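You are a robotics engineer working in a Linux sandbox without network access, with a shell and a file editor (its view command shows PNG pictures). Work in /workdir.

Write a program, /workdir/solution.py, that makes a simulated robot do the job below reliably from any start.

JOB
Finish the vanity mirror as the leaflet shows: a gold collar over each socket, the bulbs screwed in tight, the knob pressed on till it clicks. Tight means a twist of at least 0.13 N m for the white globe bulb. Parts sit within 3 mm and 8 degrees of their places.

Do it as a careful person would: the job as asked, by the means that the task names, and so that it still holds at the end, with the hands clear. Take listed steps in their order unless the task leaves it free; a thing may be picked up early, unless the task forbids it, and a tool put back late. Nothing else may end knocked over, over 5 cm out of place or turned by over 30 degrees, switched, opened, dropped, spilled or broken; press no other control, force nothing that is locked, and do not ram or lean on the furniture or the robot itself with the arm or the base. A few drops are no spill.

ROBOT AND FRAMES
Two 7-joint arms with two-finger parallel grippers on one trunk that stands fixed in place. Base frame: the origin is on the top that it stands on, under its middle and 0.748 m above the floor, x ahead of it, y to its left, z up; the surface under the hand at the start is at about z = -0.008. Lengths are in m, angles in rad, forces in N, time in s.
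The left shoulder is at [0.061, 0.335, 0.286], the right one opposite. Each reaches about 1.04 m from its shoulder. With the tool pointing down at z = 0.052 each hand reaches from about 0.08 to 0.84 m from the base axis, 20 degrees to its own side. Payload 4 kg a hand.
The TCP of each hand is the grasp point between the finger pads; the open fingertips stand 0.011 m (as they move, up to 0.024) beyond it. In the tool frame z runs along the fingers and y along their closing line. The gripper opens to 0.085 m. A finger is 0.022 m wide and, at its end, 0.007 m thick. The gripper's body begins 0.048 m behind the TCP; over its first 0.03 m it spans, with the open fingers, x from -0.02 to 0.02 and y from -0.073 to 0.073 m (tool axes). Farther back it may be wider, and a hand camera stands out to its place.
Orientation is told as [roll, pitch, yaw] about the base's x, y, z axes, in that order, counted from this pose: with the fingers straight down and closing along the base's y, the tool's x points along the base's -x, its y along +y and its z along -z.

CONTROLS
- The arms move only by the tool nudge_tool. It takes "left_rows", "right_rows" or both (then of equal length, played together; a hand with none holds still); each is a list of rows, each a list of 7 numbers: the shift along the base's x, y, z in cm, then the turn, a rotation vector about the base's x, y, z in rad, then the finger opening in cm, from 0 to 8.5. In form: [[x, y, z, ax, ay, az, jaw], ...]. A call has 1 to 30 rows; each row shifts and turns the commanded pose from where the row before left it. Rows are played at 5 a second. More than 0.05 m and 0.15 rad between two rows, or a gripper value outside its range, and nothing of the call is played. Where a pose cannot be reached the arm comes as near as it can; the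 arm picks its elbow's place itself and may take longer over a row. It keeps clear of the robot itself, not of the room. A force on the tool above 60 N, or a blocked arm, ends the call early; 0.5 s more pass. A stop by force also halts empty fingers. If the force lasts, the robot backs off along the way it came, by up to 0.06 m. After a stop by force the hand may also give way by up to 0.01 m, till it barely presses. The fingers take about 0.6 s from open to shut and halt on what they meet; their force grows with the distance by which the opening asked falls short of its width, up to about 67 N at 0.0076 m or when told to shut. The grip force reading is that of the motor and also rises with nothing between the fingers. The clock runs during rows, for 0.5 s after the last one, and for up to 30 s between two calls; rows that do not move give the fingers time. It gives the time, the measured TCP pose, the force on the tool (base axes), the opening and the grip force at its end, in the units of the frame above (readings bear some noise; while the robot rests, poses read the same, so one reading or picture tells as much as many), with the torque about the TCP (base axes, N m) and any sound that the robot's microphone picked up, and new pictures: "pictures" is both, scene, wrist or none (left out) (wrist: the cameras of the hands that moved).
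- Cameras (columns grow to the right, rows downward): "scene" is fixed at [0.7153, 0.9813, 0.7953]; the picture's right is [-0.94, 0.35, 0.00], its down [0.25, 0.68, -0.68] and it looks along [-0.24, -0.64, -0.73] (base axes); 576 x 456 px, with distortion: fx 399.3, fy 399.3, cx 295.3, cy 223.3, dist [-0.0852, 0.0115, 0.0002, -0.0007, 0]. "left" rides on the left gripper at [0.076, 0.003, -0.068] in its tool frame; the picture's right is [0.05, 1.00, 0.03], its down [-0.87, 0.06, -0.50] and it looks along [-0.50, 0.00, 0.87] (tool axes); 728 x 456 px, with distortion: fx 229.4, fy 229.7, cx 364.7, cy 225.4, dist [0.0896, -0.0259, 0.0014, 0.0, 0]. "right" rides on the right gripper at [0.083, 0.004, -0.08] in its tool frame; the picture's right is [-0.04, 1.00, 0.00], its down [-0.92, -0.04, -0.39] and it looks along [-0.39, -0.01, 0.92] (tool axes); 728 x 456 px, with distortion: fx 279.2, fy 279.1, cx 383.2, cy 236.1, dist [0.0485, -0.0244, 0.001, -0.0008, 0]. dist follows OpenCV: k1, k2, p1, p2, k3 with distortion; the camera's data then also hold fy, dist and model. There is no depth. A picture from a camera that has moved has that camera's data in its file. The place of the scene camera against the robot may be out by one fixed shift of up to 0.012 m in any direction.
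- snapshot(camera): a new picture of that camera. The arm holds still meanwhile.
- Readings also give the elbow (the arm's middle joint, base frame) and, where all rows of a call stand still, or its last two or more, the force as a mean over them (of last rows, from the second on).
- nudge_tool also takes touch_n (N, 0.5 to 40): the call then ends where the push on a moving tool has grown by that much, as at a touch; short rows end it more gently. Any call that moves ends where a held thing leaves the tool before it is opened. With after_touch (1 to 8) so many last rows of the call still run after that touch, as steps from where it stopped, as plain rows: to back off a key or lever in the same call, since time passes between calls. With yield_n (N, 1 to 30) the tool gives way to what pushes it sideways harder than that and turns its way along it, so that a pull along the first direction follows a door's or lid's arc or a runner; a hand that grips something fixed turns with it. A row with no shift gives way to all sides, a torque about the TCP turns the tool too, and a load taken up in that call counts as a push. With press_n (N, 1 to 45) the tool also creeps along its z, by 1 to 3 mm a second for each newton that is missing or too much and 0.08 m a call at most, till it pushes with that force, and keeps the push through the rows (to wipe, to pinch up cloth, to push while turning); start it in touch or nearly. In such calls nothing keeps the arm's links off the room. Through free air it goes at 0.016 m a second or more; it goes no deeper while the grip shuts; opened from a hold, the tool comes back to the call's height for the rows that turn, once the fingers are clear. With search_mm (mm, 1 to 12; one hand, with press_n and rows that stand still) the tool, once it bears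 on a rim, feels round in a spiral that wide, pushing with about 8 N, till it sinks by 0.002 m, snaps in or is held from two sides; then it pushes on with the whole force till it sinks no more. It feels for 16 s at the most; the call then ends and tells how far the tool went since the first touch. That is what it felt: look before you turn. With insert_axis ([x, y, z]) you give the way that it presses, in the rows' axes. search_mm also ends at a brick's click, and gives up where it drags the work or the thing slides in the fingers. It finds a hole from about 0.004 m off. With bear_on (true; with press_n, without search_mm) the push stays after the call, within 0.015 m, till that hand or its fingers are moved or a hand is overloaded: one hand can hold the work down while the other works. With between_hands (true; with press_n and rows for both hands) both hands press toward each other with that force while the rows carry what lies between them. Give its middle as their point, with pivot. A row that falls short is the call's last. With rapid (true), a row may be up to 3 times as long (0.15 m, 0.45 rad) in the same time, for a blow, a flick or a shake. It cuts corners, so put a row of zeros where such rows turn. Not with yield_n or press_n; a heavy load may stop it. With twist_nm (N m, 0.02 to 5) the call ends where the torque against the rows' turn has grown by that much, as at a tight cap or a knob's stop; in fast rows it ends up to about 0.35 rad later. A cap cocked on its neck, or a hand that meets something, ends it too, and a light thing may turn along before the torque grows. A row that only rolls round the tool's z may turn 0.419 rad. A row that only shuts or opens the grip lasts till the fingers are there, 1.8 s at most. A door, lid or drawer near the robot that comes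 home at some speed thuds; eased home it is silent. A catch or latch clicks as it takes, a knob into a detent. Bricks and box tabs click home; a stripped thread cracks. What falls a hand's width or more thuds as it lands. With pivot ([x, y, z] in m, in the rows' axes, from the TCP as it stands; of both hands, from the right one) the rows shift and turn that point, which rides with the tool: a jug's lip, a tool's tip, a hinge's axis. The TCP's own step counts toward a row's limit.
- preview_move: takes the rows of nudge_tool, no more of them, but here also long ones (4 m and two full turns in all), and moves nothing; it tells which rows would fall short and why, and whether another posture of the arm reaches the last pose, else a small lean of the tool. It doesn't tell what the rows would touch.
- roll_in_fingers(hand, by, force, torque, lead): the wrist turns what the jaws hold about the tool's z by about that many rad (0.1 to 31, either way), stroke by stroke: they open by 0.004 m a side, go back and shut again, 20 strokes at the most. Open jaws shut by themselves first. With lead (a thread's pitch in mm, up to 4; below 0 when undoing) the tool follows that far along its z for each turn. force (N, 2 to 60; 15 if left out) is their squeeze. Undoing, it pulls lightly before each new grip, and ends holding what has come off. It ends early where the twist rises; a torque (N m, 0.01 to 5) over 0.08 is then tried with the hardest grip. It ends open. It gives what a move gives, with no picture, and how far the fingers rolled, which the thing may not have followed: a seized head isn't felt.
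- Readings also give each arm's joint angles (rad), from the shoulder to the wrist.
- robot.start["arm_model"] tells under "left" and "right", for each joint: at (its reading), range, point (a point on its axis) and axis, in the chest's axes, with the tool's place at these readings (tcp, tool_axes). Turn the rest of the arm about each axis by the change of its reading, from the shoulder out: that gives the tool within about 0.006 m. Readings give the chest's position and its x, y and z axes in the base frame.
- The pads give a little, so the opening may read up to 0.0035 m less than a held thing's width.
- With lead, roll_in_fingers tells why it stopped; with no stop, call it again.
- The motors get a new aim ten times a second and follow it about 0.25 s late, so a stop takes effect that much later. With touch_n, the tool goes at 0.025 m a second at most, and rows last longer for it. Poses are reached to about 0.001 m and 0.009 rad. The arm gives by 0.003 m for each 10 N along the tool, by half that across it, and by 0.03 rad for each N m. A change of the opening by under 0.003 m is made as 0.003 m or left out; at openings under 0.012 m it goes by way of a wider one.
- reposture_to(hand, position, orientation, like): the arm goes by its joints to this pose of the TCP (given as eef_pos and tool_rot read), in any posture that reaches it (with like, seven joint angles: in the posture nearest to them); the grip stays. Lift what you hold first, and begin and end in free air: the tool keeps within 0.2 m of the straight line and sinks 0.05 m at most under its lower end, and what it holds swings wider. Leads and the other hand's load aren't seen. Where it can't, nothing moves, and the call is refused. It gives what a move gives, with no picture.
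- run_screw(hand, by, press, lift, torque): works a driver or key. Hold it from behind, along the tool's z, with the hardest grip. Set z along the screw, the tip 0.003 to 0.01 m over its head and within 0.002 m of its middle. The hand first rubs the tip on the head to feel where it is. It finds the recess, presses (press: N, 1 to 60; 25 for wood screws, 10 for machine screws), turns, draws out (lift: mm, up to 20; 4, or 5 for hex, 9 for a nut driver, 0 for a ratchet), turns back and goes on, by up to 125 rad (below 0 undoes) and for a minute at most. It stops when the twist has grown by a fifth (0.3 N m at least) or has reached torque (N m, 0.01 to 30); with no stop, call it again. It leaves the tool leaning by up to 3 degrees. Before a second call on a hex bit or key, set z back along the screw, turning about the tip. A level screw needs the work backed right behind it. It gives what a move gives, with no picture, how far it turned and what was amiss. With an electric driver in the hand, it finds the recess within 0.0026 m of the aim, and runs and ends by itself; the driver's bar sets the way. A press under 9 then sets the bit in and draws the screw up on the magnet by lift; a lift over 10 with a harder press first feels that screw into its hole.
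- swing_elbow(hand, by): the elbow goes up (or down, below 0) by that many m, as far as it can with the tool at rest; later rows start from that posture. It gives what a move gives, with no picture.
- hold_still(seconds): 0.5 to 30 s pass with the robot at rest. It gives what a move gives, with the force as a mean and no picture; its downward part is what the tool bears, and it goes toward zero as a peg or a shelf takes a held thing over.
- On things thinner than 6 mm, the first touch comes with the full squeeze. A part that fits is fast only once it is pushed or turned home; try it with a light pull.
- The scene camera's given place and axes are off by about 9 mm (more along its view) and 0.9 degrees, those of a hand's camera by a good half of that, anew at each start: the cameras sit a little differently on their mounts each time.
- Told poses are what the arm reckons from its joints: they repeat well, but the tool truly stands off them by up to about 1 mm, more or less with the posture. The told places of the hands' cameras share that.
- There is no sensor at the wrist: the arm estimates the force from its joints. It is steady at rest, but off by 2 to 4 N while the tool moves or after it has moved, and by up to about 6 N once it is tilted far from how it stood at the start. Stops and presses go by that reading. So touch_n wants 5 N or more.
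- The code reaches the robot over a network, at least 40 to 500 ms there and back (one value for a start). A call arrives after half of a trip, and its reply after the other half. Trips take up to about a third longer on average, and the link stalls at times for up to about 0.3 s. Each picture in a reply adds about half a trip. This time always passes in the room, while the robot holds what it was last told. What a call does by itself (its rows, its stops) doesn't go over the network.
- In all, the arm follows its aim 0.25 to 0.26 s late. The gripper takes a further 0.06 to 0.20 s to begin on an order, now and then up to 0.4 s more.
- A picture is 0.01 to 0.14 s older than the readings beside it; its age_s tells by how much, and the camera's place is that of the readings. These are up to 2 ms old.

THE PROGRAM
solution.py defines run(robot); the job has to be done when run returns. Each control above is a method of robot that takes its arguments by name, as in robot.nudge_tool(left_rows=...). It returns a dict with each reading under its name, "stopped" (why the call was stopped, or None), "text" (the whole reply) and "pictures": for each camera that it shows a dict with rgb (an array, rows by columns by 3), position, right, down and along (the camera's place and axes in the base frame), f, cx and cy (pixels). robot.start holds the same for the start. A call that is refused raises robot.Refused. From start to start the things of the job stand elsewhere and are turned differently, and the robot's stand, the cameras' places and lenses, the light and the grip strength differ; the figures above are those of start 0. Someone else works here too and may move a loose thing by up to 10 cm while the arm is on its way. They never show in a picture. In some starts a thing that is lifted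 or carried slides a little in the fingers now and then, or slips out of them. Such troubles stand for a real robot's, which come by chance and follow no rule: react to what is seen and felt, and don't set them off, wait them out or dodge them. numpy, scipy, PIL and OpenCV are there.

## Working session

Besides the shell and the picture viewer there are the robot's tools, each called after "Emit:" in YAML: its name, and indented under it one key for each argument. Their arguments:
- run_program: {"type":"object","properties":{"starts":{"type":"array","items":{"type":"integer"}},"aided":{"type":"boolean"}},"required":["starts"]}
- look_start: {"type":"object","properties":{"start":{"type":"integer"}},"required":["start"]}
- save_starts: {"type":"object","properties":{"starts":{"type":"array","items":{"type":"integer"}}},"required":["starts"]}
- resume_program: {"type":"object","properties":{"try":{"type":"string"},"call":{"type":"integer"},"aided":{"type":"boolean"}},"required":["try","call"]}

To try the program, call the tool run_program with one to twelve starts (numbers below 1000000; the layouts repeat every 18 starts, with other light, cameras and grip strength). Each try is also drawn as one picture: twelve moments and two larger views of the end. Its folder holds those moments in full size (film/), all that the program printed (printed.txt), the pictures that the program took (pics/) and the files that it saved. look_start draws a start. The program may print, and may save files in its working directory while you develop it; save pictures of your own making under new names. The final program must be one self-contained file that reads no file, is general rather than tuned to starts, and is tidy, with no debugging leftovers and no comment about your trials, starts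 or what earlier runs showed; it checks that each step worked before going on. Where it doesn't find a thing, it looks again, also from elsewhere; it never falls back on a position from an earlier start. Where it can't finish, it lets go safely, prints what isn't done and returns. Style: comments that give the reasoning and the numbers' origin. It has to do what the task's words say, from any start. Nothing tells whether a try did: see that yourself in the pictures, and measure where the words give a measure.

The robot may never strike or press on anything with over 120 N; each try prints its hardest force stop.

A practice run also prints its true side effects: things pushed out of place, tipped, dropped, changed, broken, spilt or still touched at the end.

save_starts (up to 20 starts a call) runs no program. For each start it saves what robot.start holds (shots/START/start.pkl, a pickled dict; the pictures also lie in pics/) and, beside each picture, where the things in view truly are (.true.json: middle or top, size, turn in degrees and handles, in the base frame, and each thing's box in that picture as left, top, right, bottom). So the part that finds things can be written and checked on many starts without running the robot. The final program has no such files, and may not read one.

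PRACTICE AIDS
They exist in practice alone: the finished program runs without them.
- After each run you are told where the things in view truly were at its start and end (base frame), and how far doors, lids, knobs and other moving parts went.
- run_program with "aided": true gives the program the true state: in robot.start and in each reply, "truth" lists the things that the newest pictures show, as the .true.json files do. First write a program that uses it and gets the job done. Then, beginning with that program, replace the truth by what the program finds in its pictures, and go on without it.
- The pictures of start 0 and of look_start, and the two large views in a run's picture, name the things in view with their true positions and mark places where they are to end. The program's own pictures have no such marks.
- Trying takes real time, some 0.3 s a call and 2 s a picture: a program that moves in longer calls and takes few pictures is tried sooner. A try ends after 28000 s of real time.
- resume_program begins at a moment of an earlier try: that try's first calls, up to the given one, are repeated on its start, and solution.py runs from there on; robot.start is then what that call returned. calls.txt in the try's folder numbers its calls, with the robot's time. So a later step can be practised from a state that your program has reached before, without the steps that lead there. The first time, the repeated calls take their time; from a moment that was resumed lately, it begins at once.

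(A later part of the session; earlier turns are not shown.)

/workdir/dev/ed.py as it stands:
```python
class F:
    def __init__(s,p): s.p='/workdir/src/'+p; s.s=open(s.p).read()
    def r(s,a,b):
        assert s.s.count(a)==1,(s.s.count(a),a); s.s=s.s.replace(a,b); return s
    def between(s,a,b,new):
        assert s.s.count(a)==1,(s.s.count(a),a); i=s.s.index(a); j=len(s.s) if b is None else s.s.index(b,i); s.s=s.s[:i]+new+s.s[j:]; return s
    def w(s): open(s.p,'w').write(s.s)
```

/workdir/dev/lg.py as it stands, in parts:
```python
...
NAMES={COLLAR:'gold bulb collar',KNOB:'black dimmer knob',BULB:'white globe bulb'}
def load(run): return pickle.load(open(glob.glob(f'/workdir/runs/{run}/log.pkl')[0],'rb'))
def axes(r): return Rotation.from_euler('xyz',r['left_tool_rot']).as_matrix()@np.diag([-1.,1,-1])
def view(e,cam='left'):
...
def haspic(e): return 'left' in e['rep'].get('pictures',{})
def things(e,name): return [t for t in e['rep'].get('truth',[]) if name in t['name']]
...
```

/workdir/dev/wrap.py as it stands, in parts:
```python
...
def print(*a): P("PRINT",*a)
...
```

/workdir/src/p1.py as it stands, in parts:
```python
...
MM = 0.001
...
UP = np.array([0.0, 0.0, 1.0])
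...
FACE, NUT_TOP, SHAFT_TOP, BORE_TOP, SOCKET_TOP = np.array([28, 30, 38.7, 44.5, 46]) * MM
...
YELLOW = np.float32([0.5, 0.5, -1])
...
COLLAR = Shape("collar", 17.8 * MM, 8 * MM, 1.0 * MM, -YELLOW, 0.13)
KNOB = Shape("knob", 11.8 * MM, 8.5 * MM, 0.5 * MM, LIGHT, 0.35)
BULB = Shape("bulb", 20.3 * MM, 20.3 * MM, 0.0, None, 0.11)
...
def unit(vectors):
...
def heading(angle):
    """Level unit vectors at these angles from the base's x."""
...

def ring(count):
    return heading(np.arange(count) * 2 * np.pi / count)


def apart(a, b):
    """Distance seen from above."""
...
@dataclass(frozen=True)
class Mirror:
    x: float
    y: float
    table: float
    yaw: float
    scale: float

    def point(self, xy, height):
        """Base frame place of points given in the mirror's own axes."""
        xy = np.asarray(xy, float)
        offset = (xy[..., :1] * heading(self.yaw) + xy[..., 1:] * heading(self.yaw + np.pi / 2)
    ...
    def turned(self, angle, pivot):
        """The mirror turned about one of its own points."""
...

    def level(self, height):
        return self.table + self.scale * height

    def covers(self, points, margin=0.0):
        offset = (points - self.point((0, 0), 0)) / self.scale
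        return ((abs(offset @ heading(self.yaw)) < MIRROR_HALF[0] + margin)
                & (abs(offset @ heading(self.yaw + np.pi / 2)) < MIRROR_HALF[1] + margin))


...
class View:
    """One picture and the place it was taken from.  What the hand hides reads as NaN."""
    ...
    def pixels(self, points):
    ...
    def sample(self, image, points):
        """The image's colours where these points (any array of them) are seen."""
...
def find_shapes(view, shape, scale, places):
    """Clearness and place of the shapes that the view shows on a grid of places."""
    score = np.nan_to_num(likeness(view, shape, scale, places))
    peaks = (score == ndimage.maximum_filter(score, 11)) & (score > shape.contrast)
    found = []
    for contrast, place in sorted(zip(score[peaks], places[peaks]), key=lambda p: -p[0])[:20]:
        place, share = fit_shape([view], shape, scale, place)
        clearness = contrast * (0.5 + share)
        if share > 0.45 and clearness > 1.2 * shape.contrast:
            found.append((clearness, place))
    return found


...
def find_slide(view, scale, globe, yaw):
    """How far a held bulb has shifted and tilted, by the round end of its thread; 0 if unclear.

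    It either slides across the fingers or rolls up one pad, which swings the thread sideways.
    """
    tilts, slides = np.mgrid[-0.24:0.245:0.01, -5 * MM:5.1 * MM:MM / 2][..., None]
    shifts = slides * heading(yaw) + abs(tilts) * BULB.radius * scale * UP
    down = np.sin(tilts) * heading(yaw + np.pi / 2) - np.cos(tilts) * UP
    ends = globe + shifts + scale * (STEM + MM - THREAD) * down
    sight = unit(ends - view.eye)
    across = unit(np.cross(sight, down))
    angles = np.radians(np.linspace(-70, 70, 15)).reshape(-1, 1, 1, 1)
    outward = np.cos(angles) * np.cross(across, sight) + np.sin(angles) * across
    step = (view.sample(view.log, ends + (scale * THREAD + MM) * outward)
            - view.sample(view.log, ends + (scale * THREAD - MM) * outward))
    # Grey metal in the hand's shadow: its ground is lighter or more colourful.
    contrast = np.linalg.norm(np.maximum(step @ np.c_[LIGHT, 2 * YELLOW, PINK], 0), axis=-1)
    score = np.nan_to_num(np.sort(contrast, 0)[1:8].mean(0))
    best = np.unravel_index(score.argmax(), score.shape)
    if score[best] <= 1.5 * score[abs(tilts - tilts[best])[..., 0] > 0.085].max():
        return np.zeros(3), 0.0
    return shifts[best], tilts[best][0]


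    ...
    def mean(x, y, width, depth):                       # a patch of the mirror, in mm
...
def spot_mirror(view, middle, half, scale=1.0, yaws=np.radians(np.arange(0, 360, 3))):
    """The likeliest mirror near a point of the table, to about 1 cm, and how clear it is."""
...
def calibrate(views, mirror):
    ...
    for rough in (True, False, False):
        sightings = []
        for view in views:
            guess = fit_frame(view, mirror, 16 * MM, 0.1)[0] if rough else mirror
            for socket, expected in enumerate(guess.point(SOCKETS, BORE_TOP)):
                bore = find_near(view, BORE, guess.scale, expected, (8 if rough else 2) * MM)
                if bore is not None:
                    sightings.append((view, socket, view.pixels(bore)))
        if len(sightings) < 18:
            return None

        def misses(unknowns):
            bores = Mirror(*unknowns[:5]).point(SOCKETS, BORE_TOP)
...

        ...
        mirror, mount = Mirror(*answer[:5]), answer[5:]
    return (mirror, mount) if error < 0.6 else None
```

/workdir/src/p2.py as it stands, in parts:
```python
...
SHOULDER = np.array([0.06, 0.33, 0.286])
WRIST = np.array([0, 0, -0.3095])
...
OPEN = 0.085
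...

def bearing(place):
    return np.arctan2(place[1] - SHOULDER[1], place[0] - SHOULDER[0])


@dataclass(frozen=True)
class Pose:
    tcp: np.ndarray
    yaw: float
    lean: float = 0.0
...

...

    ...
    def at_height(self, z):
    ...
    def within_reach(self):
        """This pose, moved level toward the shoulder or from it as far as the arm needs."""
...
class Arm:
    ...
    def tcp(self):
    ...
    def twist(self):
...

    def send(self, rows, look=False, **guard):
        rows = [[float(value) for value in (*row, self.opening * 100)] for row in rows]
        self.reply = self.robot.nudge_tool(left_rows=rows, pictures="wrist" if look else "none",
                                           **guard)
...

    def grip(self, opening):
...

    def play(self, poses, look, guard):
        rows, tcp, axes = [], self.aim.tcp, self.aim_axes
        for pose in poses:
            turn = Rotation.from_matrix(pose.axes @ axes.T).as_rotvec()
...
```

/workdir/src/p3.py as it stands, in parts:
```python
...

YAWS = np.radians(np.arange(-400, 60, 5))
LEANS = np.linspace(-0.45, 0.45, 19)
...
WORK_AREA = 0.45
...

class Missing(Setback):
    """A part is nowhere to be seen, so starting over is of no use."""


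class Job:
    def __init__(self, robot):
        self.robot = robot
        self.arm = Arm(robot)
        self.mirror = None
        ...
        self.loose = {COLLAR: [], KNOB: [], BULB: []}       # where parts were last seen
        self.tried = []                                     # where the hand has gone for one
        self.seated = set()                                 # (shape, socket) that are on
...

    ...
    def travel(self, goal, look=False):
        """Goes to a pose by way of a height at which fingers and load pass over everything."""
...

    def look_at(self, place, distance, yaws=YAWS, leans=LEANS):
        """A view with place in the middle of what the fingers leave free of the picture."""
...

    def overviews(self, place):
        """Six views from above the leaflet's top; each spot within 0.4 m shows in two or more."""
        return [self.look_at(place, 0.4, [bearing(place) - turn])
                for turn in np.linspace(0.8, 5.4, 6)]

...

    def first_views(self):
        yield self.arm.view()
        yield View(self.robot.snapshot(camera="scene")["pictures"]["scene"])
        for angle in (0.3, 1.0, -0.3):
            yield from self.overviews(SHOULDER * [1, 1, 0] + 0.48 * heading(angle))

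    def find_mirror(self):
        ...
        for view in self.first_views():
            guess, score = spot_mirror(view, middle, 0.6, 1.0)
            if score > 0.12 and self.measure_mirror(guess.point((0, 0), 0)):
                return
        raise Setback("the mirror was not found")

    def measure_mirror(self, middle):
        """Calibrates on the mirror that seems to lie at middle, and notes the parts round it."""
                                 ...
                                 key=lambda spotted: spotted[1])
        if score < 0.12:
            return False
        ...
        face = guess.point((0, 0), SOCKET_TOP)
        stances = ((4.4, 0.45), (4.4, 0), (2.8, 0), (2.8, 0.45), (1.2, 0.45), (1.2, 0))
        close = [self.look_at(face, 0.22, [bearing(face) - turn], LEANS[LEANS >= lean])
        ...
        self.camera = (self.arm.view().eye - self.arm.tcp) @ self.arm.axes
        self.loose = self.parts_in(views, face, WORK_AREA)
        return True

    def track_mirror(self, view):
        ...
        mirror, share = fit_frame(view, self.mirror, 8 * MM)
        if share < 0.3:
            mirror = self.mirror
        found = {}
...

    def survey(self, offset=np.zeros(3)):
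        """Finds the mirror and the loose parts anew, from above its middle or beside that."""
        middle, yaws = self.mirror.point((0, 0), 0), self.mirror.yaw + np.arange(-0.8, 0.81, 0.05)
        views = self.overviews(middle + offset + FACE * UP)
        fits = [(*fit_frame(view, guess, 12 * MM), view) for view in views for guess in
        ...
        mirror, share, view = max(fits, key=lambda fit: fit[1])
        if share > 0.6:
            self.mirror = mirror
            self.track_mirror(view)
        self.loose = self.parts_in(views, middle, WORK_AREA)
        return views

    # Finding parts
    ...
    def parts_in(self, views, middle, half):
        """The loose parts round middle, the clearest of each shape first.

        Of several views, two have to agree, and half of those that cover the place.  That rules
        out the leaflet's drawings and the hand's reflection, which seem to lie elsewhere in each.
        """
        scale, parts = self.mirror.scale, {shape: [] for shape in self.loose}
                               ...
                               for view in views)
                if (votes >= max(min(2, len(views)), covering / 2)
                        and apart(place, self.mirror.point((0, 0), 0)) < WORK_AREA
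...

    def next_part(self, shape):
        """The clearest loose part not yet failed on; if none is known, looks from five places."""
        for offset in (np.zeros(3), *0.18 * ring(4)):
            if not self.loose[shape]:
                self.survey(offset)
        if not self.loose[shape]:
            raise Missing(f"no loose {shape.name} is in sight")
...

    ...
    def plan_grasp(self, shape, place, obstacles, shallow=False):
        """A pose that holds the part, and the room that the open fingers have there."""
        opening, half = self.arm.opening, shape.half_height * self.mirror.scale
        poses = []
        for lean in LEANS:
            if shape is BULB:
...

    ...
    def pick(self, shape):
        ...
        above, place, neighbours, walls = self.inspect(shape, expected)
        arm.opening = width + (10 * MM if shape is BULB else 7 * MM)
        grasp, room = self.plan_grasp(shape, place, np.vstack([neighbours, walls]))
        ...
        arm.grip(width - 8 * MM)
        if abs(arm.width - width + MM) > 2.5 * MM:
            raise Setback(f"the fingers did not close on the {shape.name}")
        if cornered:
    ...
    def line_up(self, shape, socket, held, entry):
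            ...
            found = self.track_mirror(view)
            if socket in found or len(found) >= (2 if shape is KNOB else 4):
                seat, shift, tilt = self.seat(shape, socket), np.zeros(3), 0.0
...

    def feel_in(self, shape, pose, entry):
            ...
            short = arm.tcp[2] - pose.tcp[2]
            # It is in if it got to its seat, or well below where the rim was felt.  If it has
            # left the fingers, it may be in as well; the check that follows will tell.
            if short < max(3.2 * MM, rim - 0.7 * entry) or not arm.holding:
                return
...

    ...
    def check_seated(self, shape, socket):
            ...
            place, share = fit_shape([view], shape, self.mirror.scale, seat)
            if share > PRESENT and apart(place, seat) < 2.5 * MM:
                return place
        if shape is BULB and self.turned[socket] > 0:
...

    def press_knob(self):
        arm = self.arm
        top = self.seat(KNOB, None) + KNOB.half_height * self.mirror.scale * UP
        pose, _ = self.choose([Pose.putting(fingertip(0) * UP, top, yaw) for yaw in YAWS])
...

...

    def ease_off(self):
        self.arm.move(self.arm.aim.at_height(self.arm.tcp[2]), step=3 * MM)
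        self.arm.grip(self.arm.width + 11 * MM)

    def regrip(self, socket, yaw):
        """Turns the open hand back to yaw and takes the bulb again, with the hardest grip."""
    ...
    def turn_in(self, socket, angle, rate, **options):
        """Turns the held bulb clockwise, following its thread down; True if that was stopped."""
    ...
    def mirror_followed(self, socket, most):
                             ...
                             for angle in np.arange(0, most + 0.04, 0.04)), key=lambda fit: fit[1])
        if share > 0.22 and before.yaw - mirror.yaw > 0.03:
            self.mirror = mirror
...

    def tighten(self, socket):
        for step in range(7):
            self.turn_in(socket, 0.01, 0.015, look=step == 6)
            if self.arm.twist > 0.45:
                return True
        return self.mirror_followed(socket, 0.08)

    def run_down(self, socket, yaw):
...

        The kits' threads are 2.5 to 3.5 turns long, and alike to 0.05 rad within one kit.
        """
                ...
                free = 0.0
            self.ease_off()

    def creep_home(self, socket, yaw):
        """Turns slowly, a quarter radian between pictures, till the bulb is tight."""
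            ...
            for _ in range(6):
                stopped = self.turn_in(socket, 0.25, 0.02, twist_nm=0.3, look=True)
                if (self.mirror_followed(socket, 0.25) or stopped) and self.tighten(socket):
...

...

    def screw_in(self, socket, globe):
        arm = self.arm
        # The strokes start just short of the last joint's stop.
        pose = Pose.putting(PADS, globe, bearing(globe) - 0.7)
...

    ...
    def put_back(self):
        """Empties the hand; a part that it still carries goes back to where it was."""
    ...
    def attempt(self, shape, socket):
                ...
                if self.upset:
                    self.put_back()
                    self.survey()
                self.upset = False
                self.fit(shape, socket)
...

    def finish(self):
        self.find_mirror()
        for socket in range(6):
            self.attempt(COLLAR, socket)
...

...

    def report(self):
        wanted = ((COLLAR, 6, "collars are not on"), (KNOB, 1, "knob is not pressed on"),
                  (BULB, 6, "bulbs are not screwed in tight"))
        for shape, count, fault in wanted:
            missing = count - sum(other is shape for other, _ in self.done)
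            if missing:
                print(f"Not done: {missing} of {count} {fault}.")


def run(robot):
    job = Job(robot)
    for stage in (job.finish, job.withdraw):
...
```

View /workdir/v/g3.png

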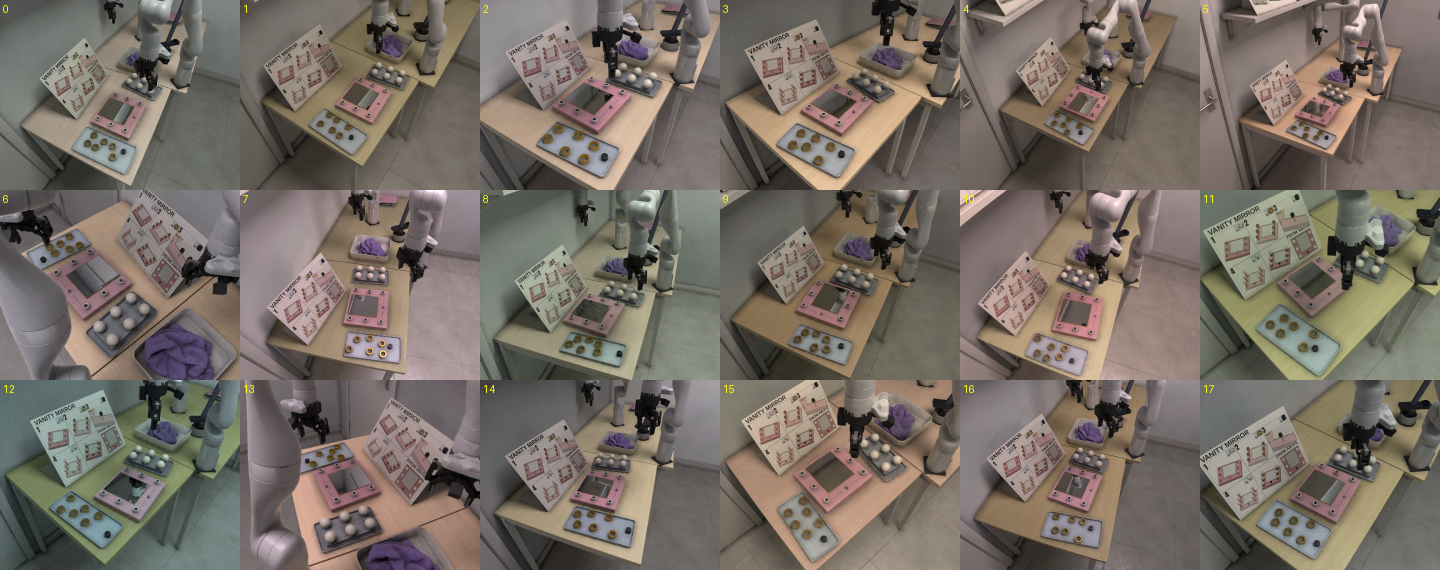

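View /workdir/v/g4.png

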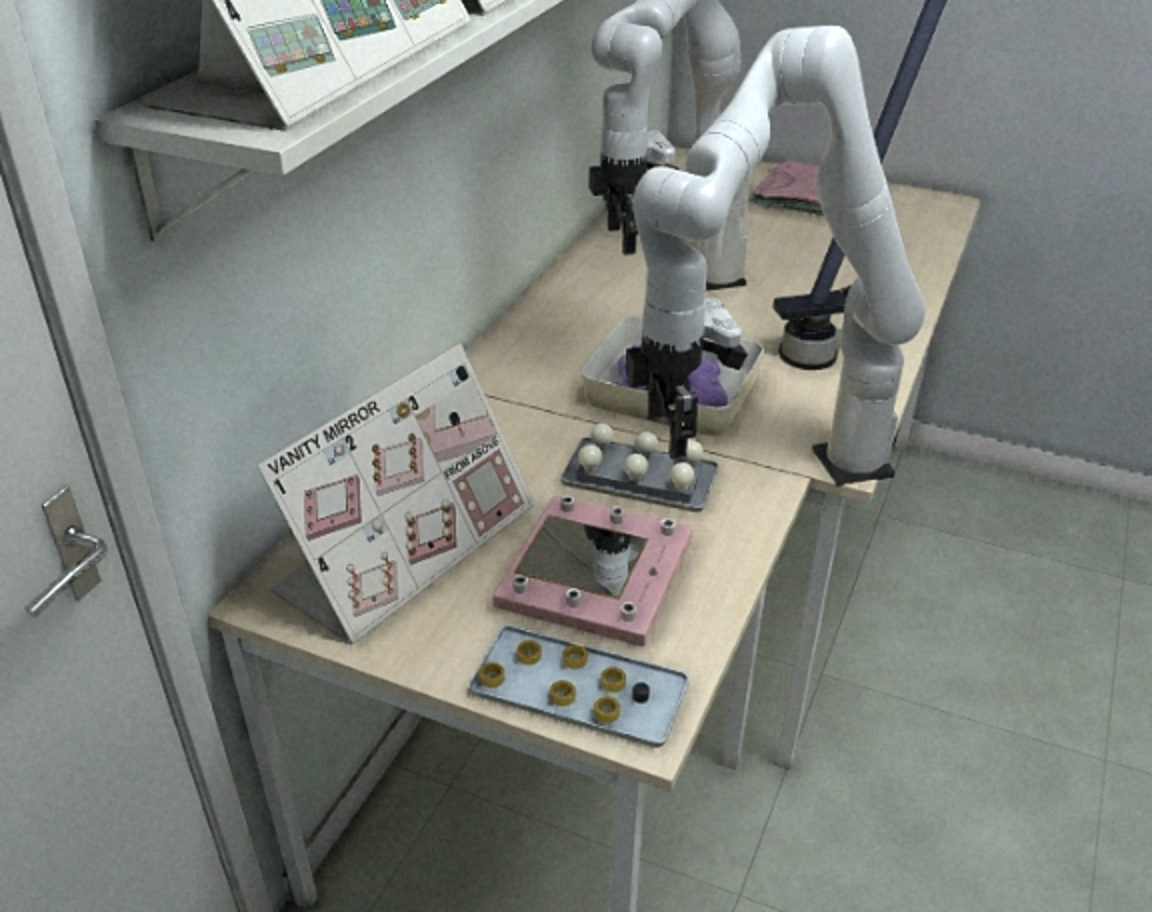

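```bash
cd /workdir/dev; cat > g5.py <<'E'
from lg import *
np.set_printoptions(precision=3)
L=load('023_start133'); v=view(L[0],'scene'); m=Mirror(*L[20]['mirror'])
def hit(uv,p0,n):
    f=lambda X:np.r_[v.pixels(X)-(np.array(uv)+.5)/2+.5,1e3*(X-p0)@n]
    return least_squares(f,np.array([.7,.4,.1])).x
T=m.table*UP; a,b=hit((210,615),T,UP),hit((480,335),T,UP); d=unit(b-a); n=np.cross(d,UP); n*=np.sign(n@(m.point((0,0),0)-a))
print('table back edge',a,b,'normal',n,'front',(hit((668,778),T,UP)-a)@n,'mirror',(m.point((0,0),0)-a)@n,'shoulder',(SHOULDER-a)@n)
for gap in(0.005,0.02):
    c=hit((100,142),a-gap*n,n); e=hit((282,173),c,UP); print(gap,c,e,'depth',(e-a)@n,'far',(hit((565,0),c,UP)-a)@n,'top',hit((281,155),e,n)[2])
print([t['centre'] for e in L[:20] for t in things(e,'leaflet')][:1],[t['centre'] for t in things(L[0],'basket')],[t['yaw'] for t in things(L[0],'basket')])
print('81N tcp from wall',(np.array([.788,.157,.168])-a)@n)
B=things(L[0],'basket')[0]; off=(np.array(B['centre'])-a)@n; ang=np.arctan2(n[1],n[0])-np.radians(B['yaw'])
for dd in sorted(glob.glob('/workdir/runs/02[23]*')):
    L=load(dd.split('/')[-1]); B=[t for e in L[:14] for t in things(e,'basket')][0]; nn=heading(np.radians(B['yaw'])+ang); out=[]
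    for i,x in enumerate(L):
        r=x['rep']
        if 'left_eef_pos' not in r: continue
        w=np.array(r['left_eef_pos'])+axes(r)@WRIST; s=(w-B['centre'])@nn+off
        out.append((np.hypot(max(s-(e-a)@n,0),max(e[2]-w[2],0)),i,s,w[2],x['stack'][-3:-1]))
    out.sort(); print(dd[-3:],'mirror %.3f'%((Mirror(*L[20]['mirror']).point((0,0),0)-B['centre'])@nn+off),*['| %.3f i%d s%.3f z%.2f %s'%o for o in out[:1]],*['| %.3f i%d s%.3f z%.2f %s'%o for o in out if o[1]<14][:1])
E
python3 g5.py
```

```text
table back edge [ 1.085  0.435 -0.009] [ 0.566 -0.227 -0.009] normal [-0.787  0.617  0.   ] front 0.6874115754929375 mirror 0.4558523883483867 shoulder 0.7414830103711106
0.005 [1.076 0.416 0.676] [0.89  0.553 0.676] depth 0.2252798936700989 far 0.23565416110143142 top 0.6939695804216628
0.02 [1.079 0.396 0.669] [0.89  0.535 0.669] depth 0.2140131046714797 far 0.22455555582345169 top 0.6868067918827854
[[0.808, 0.363, 0.113]] [[0.286, 0.052, 0.023]] [-38.0]
81N tcp from wall 0.06173626152624076
124 mirror 0.441 | 0.164 i459 s0.367 z0.61 ['withdraw'] | 0.209 i1 s0.421 z0.65 ['measure_mirror', 'look_at']Traceback (most recent call last):
  File "/workdir/dev/g5.py", line 15, in <module>
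    L=load(dd.split('/')[-1]); B=[t for e in L[:14] for t in things(e,'basket')][0]; nn=heading(np.radians(B['yaw'])+ang); out=[]
                                 ~~~~~~~~~~~~~~~~~~~~~~~~~~~~~~~~~~~~~~~~~~~~~~~^^^
IndexError: list index out of range
```

```bash
cd /workdir/dev; sed -i 's/B=\[t for e in L\[:14\] for t/B=[t for e in L for t/' g5.py; python3 g5.py | tail -20
```

```text
table back edge [ 1.085  0.435 -0.009] [ 0.566 -0.227 -0.009] normal [-0.787  0.617  0.   ] front 0.6874115754929375 mirror 0.4558523883483867 shoulder 0.7414830103711106
0.005 [1.076 0.416 0.676] [0.89  0.553 0.676] depth 0.2252798936700989 far 0.23565416110143142 top 0.6939695804216628
0.02 [1.079 0.396 0.669] [0.89  0.535 0.669] depth 0.2140131046714797 far 0.22455555582345169 top 0.6868067918827854
[[0.808, 0.363, 0.113]] [[0.286, 0.052, 0.023]] [-38.0]
81N tcp from wall 0.06173626152624076
124 mirror 0.441 | 0.164 i459 s0.367 z0.61 ['withdraw'] | 0.209 i1 s0.421 z0.65 ['measure_mirror', 'look_at']Traceback (most recent call last):
  File "/workdir/dev/g5.py", line 15, in <module>
    L=load(dd.split('/')[-1]); B=[t for e in L for t in things(e,'basket')][0]; nn=heading(np.radians(B['yaw'])+ang); out=[]
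                                 ~~~~~~~~~~~~~~~~~~~~~~~~~~~~~~~~~~~~~~~~~~^^^
IndexError: list index out of range
```

```bash
cd /workdir/dev; cat > g6.py <<'E'
from lg import *
# distance of the wrist from the shelf's lower front edge (0.222 from the table's back edge, 0.68 over the table)
for dd in sorted(glob.glob('/workdir/runs/'+sys.argv[1]+'*')):
    L=load(dd.split('/')[-1]); m=Mirror(*L[20]['mirror']); V=[]
    for e in L[1:4]: e['mount']=L[20]['mount']; V.append(view(e))
    best=(-9,)
    for ang in np.radians(np.arange(132,148,1.)):
        n=heading(ang); s=np.arange(-.6,-.3,.004); P=m.point((0,0),0)+s[None,:,None]*n+np.arange(-.4,.6,.01)[:,None,None]*heading(ang+np.pi/2)
        g=sum(np.nan_to_num(np.clip(np.gradient(v.sample(v.log,P)@YELLOW,axis=1),-.05,.05)).sum(0) for v in V)
        best=max(best,(g.max(),ang,-s[g.argmax()]))
    _,ang,d=best; out=[]
    for i,x in enumerate(L):
        r=x['rep']
        if 'left_eef_pos' not in r: continue
        w=np.array(r['left_eef_pos'])+axes(r)@WRIST; s=(w-m.point((0,0),0))@heading(ang)+d
        out.append((np.hypot(max(s-.222,0),max(m.table+.68-w[2],0)),i,s,w[2],x['stack'][-3:-1][:1]))
    out.sort(); print(dd[-3:],'%.0f %.3f'%(np.degrees(ang),d),*['| %.3f i%d s%.3f z%.2f %s'%o for o in out[:1]],*['| %.3f i%d s%.3f z%.2f'%o[:4] for o in out if o[1]<13][:1])
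E
python3 g6.py "02[23]"
```

```text
124 132 0.312 | 0.064 i459 s0.226 z0.61 ['withdraw'] | 0.074 i1 s0.291 z0.65
125 138 0.464 | 0.163 i516 s0.373 z0.61 ['withdraw'] | 0.230 i1 s0.450 z0.65
126 140 0.352 | 0.082 i480 s0.273 z0.61 ['withdraw'] | 0.120 i1 s0.339 z0.65
127 139 0.452 | 0.149 i443 s0.357 z0.61 ['withdraw'] | 0.213 i1 s0.433 z0.65
128 141 0.444 | 0.169 i477 s0.376 z0.61 ['withdraw'] | 0.199 i1 s0.418 z0.64
129 145 0.304 | 0.065 i456 s0.217 z0.61 ['withdraw'] | 0.077 i1 s0.294 z0.65
130 142 0.420 | 0.108 i481 s0.311 z0.61 ['withdraw'] | 0.181 i1 s0.401 z0.65
131 135 0.456 | 0.160 i499 s0.369 z0.61 ['withdraw'] | 0.212 i1 s0.433 z0.64
132 136 0.468 | 0.167 i513 s0.376 z0.61 ['withdraw'] | 0.233 i1 s0.454 z0.65
133 143 0.460 | 0.056 i400 s0.226 z0.62 ['survey'] | 0.220 i1 s0.440 z0.64
133 144 0.452 | 0.158 i442 s0.368 z0.61 ['withdraw'] | 0.213 i1 s0.433 z0.64
134 135 0.452 | 0.091 i156 s0.310 z0.65 ['survey'] | 0.213 i1 s0.434 z0.65
135 140 0.432 | 0.193 i1 s0.412 z0.65 ['measure_mirror'] | 0.193 i1 s0.412 z0.65
136 140 0.492 | 0.188 i570 s0.399 z0.61 ['withdraw'] | 0.252 i11 s0.260 z0.42
137 137 0.416 | 0.131 i472 s0.332 z0.61 ['withdraw'] | 0.182 i1 s0.401 z0.64
138 147 0.412 | 0.125 i508 s0.328 z0.61 ['withdraw'] | 0.175 i1 s0.395 z0.65
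139 137 0.472 | 0.168 i539 s0.377 z0.61 ['withdraw'] | 0.230 i1 s0.450 z0.65
140 134 0.464 | 0.164 i508 s0.374 z0.61 ['withdraw'] | 0.229 i1 s0.450 z0.65
141 140 0.444 | 0.153 i556 s0.360 z0.61 ['withdraw'] | 0.206 i1 s0.425 z0.64
142 138 0.456 | 0.172 i457 s0.382 z0.61 ['withdraw'] | 0.219 i1 s0.439 z0.64
```

```bash
cd /workdir/dev
cat > g7.py <<'E'
from lg import *
for dd in sorted(glob.glob('/workdir/runs/'+sys.argv[1]+'*')):
    L=load(dd.split('/')[-1]); s=''; prev=None; t0=None; tw=[]
    for i,e in enumerate(L):
        t=things(e,'pink vanity') if haspic(e) else []
        if t and t0 is None: t0=t[0]
        if 'screw_in' in e['stack']:
            if 'tighten' in e['stack']: tw.append(e['rep']['left_ft_torque'][2])
            if e['stack'][-1]=='screw_in' and t:
                s+=f" {t[0]['yaw']-prev['yaw']:.0f}/{apart(t[0]['centre'],prev['centre'])*1e3:.0f}/{tw[-1]:.2f}"; prev=t[0]
        elif t: prev=t[0]
    print(dd[-3:],f"{prev['yaw']-t0['yaw']:.0f}deg {apart(t0['centre'],prev['centre'])*1e3:.0f}mm |",s)
E
python3 g7.py "02[23]"; python3 g7.py "01[78]" | cut -d'|' -f1 | tr '\n' ';'
```

```text
124 0deg 3mm |  0/0/0.70 -1/1/0.47 0/1/0.51 -1/1/0.57 0/0/0.55 0/1/0.56
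125 0deg 6mm |  0/2/0.49 -1/1/0.54 0/1/0.78 0/1/0.58 1/1/0.73 1/0/0.64
126 0deg 9mm |  -1/3/0.63 0/1/0.56 -1/1/0.54 0/1/0.50 0/0/0.68 0/1/0.50
127 0deg 5mm |  0/1/0.61 0/1/0.69 0/1/0.58 0/1/0.57 0/0/0.59 0/1/0.70
128 -5deg 4mm |  -2/1/0.60 0/1/0.59 -1/3/0.56 0/1/0.53 -1/2/0.54 -1/2/0.55
129 0deg 8mm |  0/2/0.64 0/1/0.61 -1/2/0.64 1/1/0.58 0/0/0.60 0/1/0.46
130 -1deg 5mm |  0/1/0.53 0/1/0.64 0/1/0.68 0/1/0.63 0/1/0.49 0/1/0.64
131 -1deg 11mm |  0/4/0.70 0/2/0.59 0/2/0.49 0/1/0.62 1/2/0.68 0/1/0.76
132 -1deg 4mm |  0/0/0.65 -1/2/0.54 -1/2/0.52 -1/1/0.62 0/1/0.53 0/2/0.47
133 -1deg 12mm |  0/2/0.65 0/1/0.48 0/3/0.56 -1/1/0.53 0/1/0.58 1/4/0.65
133 -1deg 9mm |  -1/1/0.71 0/1/0.58 -1/2/0.51 -1/1/0.46 0/1/0.66 1/1/0.50
134 0deg 4mm |  0/1/0.81 0/0/0.59 0/1/0.74 0/0/0.73 0/1/0.51 0/1/0.51
135 1deg 6mm |  0/2/0.59 1/1/0.66 0/1/0.59 0/1/0.62 0/1/0.67 0/0/0.71
136 -8deg 17mm |  0/4/0.46 -2/2/0.54 -2/4/0.50 -1/4/0.53 -1/4/0.56 0/3/0.54
137 0deg 4mm |  0/1/0.57 0/1/0.59 0/1/0.55 0/1/0.58 0/0/0.62 0/1/0.63
138 0deg 5mm |  0/1/0.70 0/1/0.52 0/1/0.58 0/0/0.61 0/1/0.64 0/1/0.69
139 0deg 2mm |  -1/1/0.65 0/0/0.66 0/1/0.52 0/1/0.65 0/1/0.46 0/0/0.70
140 -1deg 7mm |  0/1/0.61 0/1/0.47 0/1/0.46 0/1/0.61 0/0/0.54 0/1/0.54
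141 0deg 5mm |  0/1/0.51 0/1/0.61 0/1/0.50 0/1/0.52 0/0/0.59 0/1/0.47
142 0deg 3mm |  -1/1/0.65 0/0/0.68 0/1/0.81 0/1/0.59 0/1/0.66 1/1/0.52
106 -2deg 8mm ;110 0deg 3mm ;113 -2deg 25mm ;115 -1deg 5mm ;116 0deg 4mm ;117 1deg 7mm ;118 -3deg 8mm ;119 -3deg 6mm ;120 -1deg 7mm ;121 -4deg 7mm ;100 -1deg 2mm ;113 -3deg 7mm ;117 0deg 7mm ;121 0deg 5mm ;122 0deg 12mm ;123 0deg 3mm ;
```

```bash
cd /workdir/dev; cat > ed6.py <<'E'
from ed import *
(F('p3.py')
.r('''        self.tried = []      ''','''        self.trays = []                                     # where each kind lay at first
        self.tried = []      ''')
.r('''    def look_at(self,''','''    def rise(self):
        """Lifts the hand to 0.2, twice as high as the work; if empty, it opens out of the view."""
        self.travel(self.arm.aim.at_height(max(self.arm.aim.tcp[2], 0.2)).within_reach())
        if self.origin is None:
            self.arm.grip(OPEN)

    def look_at(self,''')
.r('''        return [self.look_at(place, 0.4,''','''        self.rise()
        return [self.look_at(place, 0.4,''')
.r('0.48 * heading(angle)','0.35 * heading(angle)')
.r('''            if score > 0.12 and self.measure_mirror(guess.point((0, 0), 0)):
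                return
''','''            place = guess.point((0, 0), 0)
            # What seems to lie out of the arm's range is the leaflet's drawing of the mirror.
            if score > 0.12 and apart(place, SHOULDER) < 0.63 and self.measure_mirror(place):
                return
''')
.r('''views, face, WORK_AREA)
''','''views, face, WORK_AREA)
        self.trays = [np.mean(places, 0) for places in self.loose.values() if places]
''')
.r('''    def survey(self, offset=np.zeros(3)):
        """Finds the mirror and the loose parts anew, from above its middle or beside that."""
''','''    def survey(self, over=None):
        """Finds the mirror and the loose parts anew, from above the mirror or another place."""
''').r('self.overviews(middle + offset + FACE * UP)','self.overviews(middle + FACE * UP if over is None else over)')
.r('''        """The clearest loose part not yet failed on; if none is known, looks from five places."""
        for offset in (np.zeros(3), *0.18 * ring(4)):
            if not self.loose[shape]:
                self.survey(offset)
''','''        """The clearest loose part not yet tried; if none is known, looks for one.

        It looks from above the mirror and the trays: only there is the air known to be free.
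        """
        for over in (None, *self.trays):
            if not self.loose[shape]:
                self.survey(over)
''')
.r('votes >= max(min(2, len(views)), covering / 2)','votes >= max(min(2, covering), covering / 2)')
.r('''        Of several views, two have to agree, and half of those that cover the place.  That rules
        out the leaflet's drawings and the hand's reflection, which seem to lie elsewhere in each.
''','''        Where several views cover a place, half of them have to agree, and two at least.  That rules
        out the leaflet's drawings and the hand's reflection, which seem to lie elsewhere in each.
''')
.r('''        self.put_back()
        self.travel(self.arm.aim.at_height(max(self.arm.aim.tcp[2], 0.3)).within_reach())
''','''        self.put_back()
        self.rise()
''')
.w())
E
python3 ed6.py; cd ..; ./mk.sh dev; cd dev
cat > f2.py <<'E'
from lg import *
# regression of the surveys in logs with six overviews
n=miss=0
for d in sorted(glob.glob(f'/workdir/runs/{sys.argv[1]}*'))[int(sys.argv[2])::2]:
    run=d.split('/')[-1]; L=load(run); P=[i for i,e in enumerate(L) if haspic(e)]
    I=[i for i in P if 'measure_mirror' in L[i]['stack']][-12:]; nxt=L[I[-1]+1]
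    for i in I[:6]: L[i]['mount']=nxt['mount']; L[i]['mirror']=nxt['mirror']
    J=[i for i in P if 'survey' in L[i]['stack'] and not L[i]['rep']['stopped']]
    for g in [I[:6]]+[J[k:k+6] for k in range(0,len(J)-5,6)]:
        E=[L[i] for i in g]; m=Mirror(*E[0]['mirror']); V=[view(e) for e in E]; s=''
        j=Job.__new__(Job); j.mirror=m; j.turned=np.zeros(6); j.loose={COLLAR:[],KNOB:[],BULB:[]}; j.seated=set()
        parts=j.parts_in(V,m.point((0,0),0),.45); single=[j.parts_in([v],m.point((0,0),0),.45) for v in V]
        for sh,nm in NAMES.items():
            T=[np.array(t['centre']) for e in E for t in things(e,nm) if 'tray' not in t['name']]
            s+=''.join(f' FALSE {sh.name} {p*1e3}' for p in parts[sh] if not T or apart(T,p).min()>.02)
            s+=''.join(f' single {sh.name} {p*1e3} on={m.covers(p)}' for x in single for p in x[sh] if not T or apart(T,p).min()>.02)
            n+=len(parts[sh]); s+=''.join({f' miss {sh.name}' for c in T if not any(apart(p,c)<.008 for p in parts[sh])})
        if s: print(run,g[0],s)
print(n)
E
(OMP_NUM_THREADS=1 python3 f2.py 023 0 > /tmp/a & OMP_NUM_THREADS=1 python3 f2.py 023 1 >/tmp/b; wait); cat /tmp/a /tmp/b | cut -c1-200 | tail -30
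```

```text
1249 src/sol.py
023_start133 1  single knob [784.8 130.7   2.2] on=False single knob [820.5 195.8   2.2] on=False
023_start137 90  single bulb [577.2 472.9  43.4] on=True single bulb [492.7 413.4  43.4] on=True
023_start141 59  single knob [514.7 467.9  32.2] on=True
104
023_start134 1  single bulb [385.5  42.3  44.1] on=False
195
```

```bash
cd /workdir/dev; cat > ed7.py <<'E'
from ed import *
(F('p1.py')
.r('''class Mirror:
    x: float''','''class Mirror:
    """Where the mirror lies, with the height of the table and the scale of the kit."""
    x: float''')
.r('''def ring(count):
''','''def ring(count):
    """So many level unit vectors, evenly all round."""
''')
.r('''    def level(self, height):
''','''    def level(self, height):
        """Base frame z of one of the kit's heights."""
''')
.r('''    def covers(self, points, margin=0.0):
''','''    def covers(self, points):
''').r('MIRROR_HALF[0] + margin','MIRROR_HALF[0]').r('MIRROR_HALF[1] + margin','MIRROR_HALF[1]')
.r('''        if len(sightings) < 18:
''','''        if len(sightings) < 18:         # that would be three readings for each of 11 unknowns
''')
.r('''    return (mirror, mount) if error < 0.6 else None
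''','''    return (mirror, mount) if error < 0.6 else None     # in pixels; edges are sharper than that
''')
.r('''        if share > 0.45 and clearness''','''        # Faint contrast and a ragged outline may each pass, but not both together.
        if share > 0.45 and clearness''')
.r('''    if score[best] <= 1.5 * score''','''    # The answer has to stand out from all that differ by 5 degrees, the most a socket forgives.
    if score[best] <= 1.5 * score''')
.w())
(F('p2.py')
.r('''class Pose:
    tcp''','''class Pose:
    """A pose of the tool.  Its yaw is not wrapped round, so it also fixes the last joint's turn."""
    tcp''')
.r('''def bearing(place):
''','''def bearing(place):
    """The direction in which the arm points to get there."""
''')
.r('''    def send(self, rows, look=False, **guard):
''','''    def send(self, rows, look=False, **guard):
        """Plays rows of shift and turn; guard holds the robot's stops by touch or twist."""
''')
.r('''    def play(self, poses, look, guard):
''','''    def play(self, poses, look, guard):
        """Goes through as many poses as one call takes; True if the guard stopped it."""
''')
.w())
(F('p3.py')
.r('votes >= max(min(2, covering), covering / 2)','votes >= max(min(2, len(views)), covering / 2)')
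.r('''        Where several views cover a place, half of them have to agree, and two at least.  That rules
''','''        Of several views, two have to agree, and half of those that cover the place.  That rules
''')
.between('YAWS = np.radians','class Missing','''YAWS = np.radians(np.arange(-400, 60, 5))       # the last joint's turn, at any bearing
LEANS = np.linspace(-0.45, 0.45, 19)            # with more, the camera would meet the bulbs
PADS = 10 * MM * UP                             # their middle, in the tool's axes
WORK_AREA = 0.45        # round the mirror: the trays reach to 0.35, and a part may be moved by 0.1
PINK_ENOUGH = 0.12      # the least likeness of a mirror: about half of what it usually shows
PRESENT = 0.52          # share of an outline; of chance edges within 1.5 mm, 0.47 lie within 0.7

# The mirror lies loose and would spin at about 0.1 N m, less than tight.  Pressed on the table
# through the bulb with this many N it holds about 0.5 N m, so it needs no second hand.
PRESS = 24
TIGHT = 0.45            # N m: the task's 0.13, and four times the 0.08 that the reading scatters by


''')
.r('''class Job:
    def __init__''','''class Job:
    """What is known of the work so far, and the steps that finish it."""

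    def __init__''')
.r('if score > 0.12 and apart(place, SHOULDER) < 0.63 and self.measure_mirror(place):','if score > PINK_ENOUGH and apart(place, SHOULDER) < 0.63 and self.measure_mirror(place):')
.r('if score < 0.12:','if score < PINK_ENOUGH:').r('spot_mirror(view, middle, 0.6, 1.0)','spot_mirror(view, middle, 0.6)')
.r('''    def first_views(self):
''','''    def first_views(self):
        """Views in which to seek the mirror; those that need no move come first."""
''')
.r('''        stances = (''','''        # From 0.22 all six bores just fit in the picture.
        stances = (''')
.r('''        if share < 0.3:
''','''        if share < 0.3:                 # one side of the frame is a quarter, and does not fix it
''')
.r('''        if share > 0.6:
''','''        if share > 0.6:                 # from up here most of the frame has to show
''').r('''middle, WORK_AREA)
        return views
''','''middle, WORK_AREA)
''')
.r('''        """A pose that holds the part, and the room that the open fingers have there."""''',
'''        """A pose that holds the part, and the room that the open fingers have there.

        The grip is as deep as can be, so that a part may slide in it without falling.
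        """''')
.r('''        arm.opening = width + (''','''        # The parts lie close together, so the fingers open by only a few millimetres a side.
        arm.opening = width + (''')
.r('''        if abs(arm.width - width + MM) > 2.5 * MM:
''','''        if abs(arm.width - width + MM) > 2.5 * MM:      # the pads give by up to 3.5 mm
''')
.r('''            if socket in found or''','''            # Its own socket tells best where a part goes; else it takes several of the others.
            if socket in found or''')
.r('''            # It is in if it got to its seat, or well below where the rim was felt.  If it has
            # left the fingers, it may be in as well; the check that follows will tell.
''','''            # Rims are 7 mm high at least.  The part is in if it got within half of that of its
            # seat, or well below where the rim was felt.  If it has left the fingers, it may be
            # in as well; the check that follows will tell.
''')
.r('''            if share > PRESENT and apart(place, seat) < 2.5 * MM:
''','''            if share > PRESENT and apart(place, seat) < 2.5 * MM:       # the task allows 3 mm
''')
.r('''    def press_knob(self):
''','''    def press_knob(self):
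        """Presses with shut fingers, 5 N more each time, but short of the robot's stop at 60 N."""
''')
.r('''    def ease_off(self):
''','''    def ease_off(self):
        """Takes the push off first, so that the hand does not jump down as it opens."""
''')
.r('''        if share > 0.22 and''','''        # The bulbs may hide all but one side of the frame, which gives its turn to about 0.01 rad.
        if share > 0.22 and''')
.r('''    def tighten(self, socket):
''','''    def tighten(self, socket):
        """Turns on by half a degree at a time and reads the twist at rest; True if it is tight.

        A bulb that takes the pressed mirror round with it is tight too.
        """
''').r('self.arm.twist > 0.45','self.arm.twist > TIGHT')
.between('        The kits\' threads are','            self.ease_off()\n\n    def creep_home','''        A thread is about 2.5 turns long at least, and those of one kit are alike.  The last
        0.6 rad are left out, as a stop comes up to 0.35 rad late at this speed.
        """
        free = min(self.threads, default=2.4 * 2 * np.pi) - 0.6
        while self.turned[socket] < free - 0.1:
            self.regrip(socket, yaw)
            stroke = min(4.8, free - self.turned[socket])       # the last joint's safe range
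            if self.turn_in(socket, stroke, 0.4, twist_nm=TIGHT):
                free = 0.0
''')
.r('''                stopped = self.turn_in(socket, 0.25''','''                # The guard lies just over the reading's scatter, so a stop still has to be tested.
                stopped = self.turn_in(socket, 0.25''')
.r('''    def screw_in(self, socket, globe):
''','''    def screw_in(self, socket, globe):
        """Takes the bulb that stands in a socket from straight above and turns it tight."""
''')
.r('''    def finish(self):
''','''    def finish(self):
        """The leaflet's steps in their order."""
''')
.between('    def report(self):','def run(robot):','''    def report(self):
        """Prints what is not done."""
        wanted = ((COLLAR, 6, "collars put on"), (KNOB, 1, "knobs pressed on"),
                  (BULB, 6, "bulbs screwed in tight"))
        for shape, count, step in wanted:
            done = sum(other is shape for other, _ in self.done)
            if done < count:
                print(f"Not done: only {done} of {count} {step}.")


''')
.w())
E
python3 ed7.py; cd ..; ./mk.sh dev; awk 'length>100{print FILENAME": "FNR}' src/p?.py; cd dev; python3 - <<'E'
from lg import *
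# usual mirror likeness, and calibration error
o=[]
for n in range(0,36,3):
    s=pickle.load(open(f'/workdir/shots/{n}/start.pkl','rb')); o.append(spot_mirror(View(s['pictures']['scene']),np.array([.46,.33,-.008]),.6)[1])
print([round(float(x),2) for x in o])
E
```

```text
1285 src/sol.py
[0.24, 0.27, 0.19, 0.2, 0.26, 0.21, 0.24, 0.19, 0.19, 0.19, 0.34, 0.29]
```

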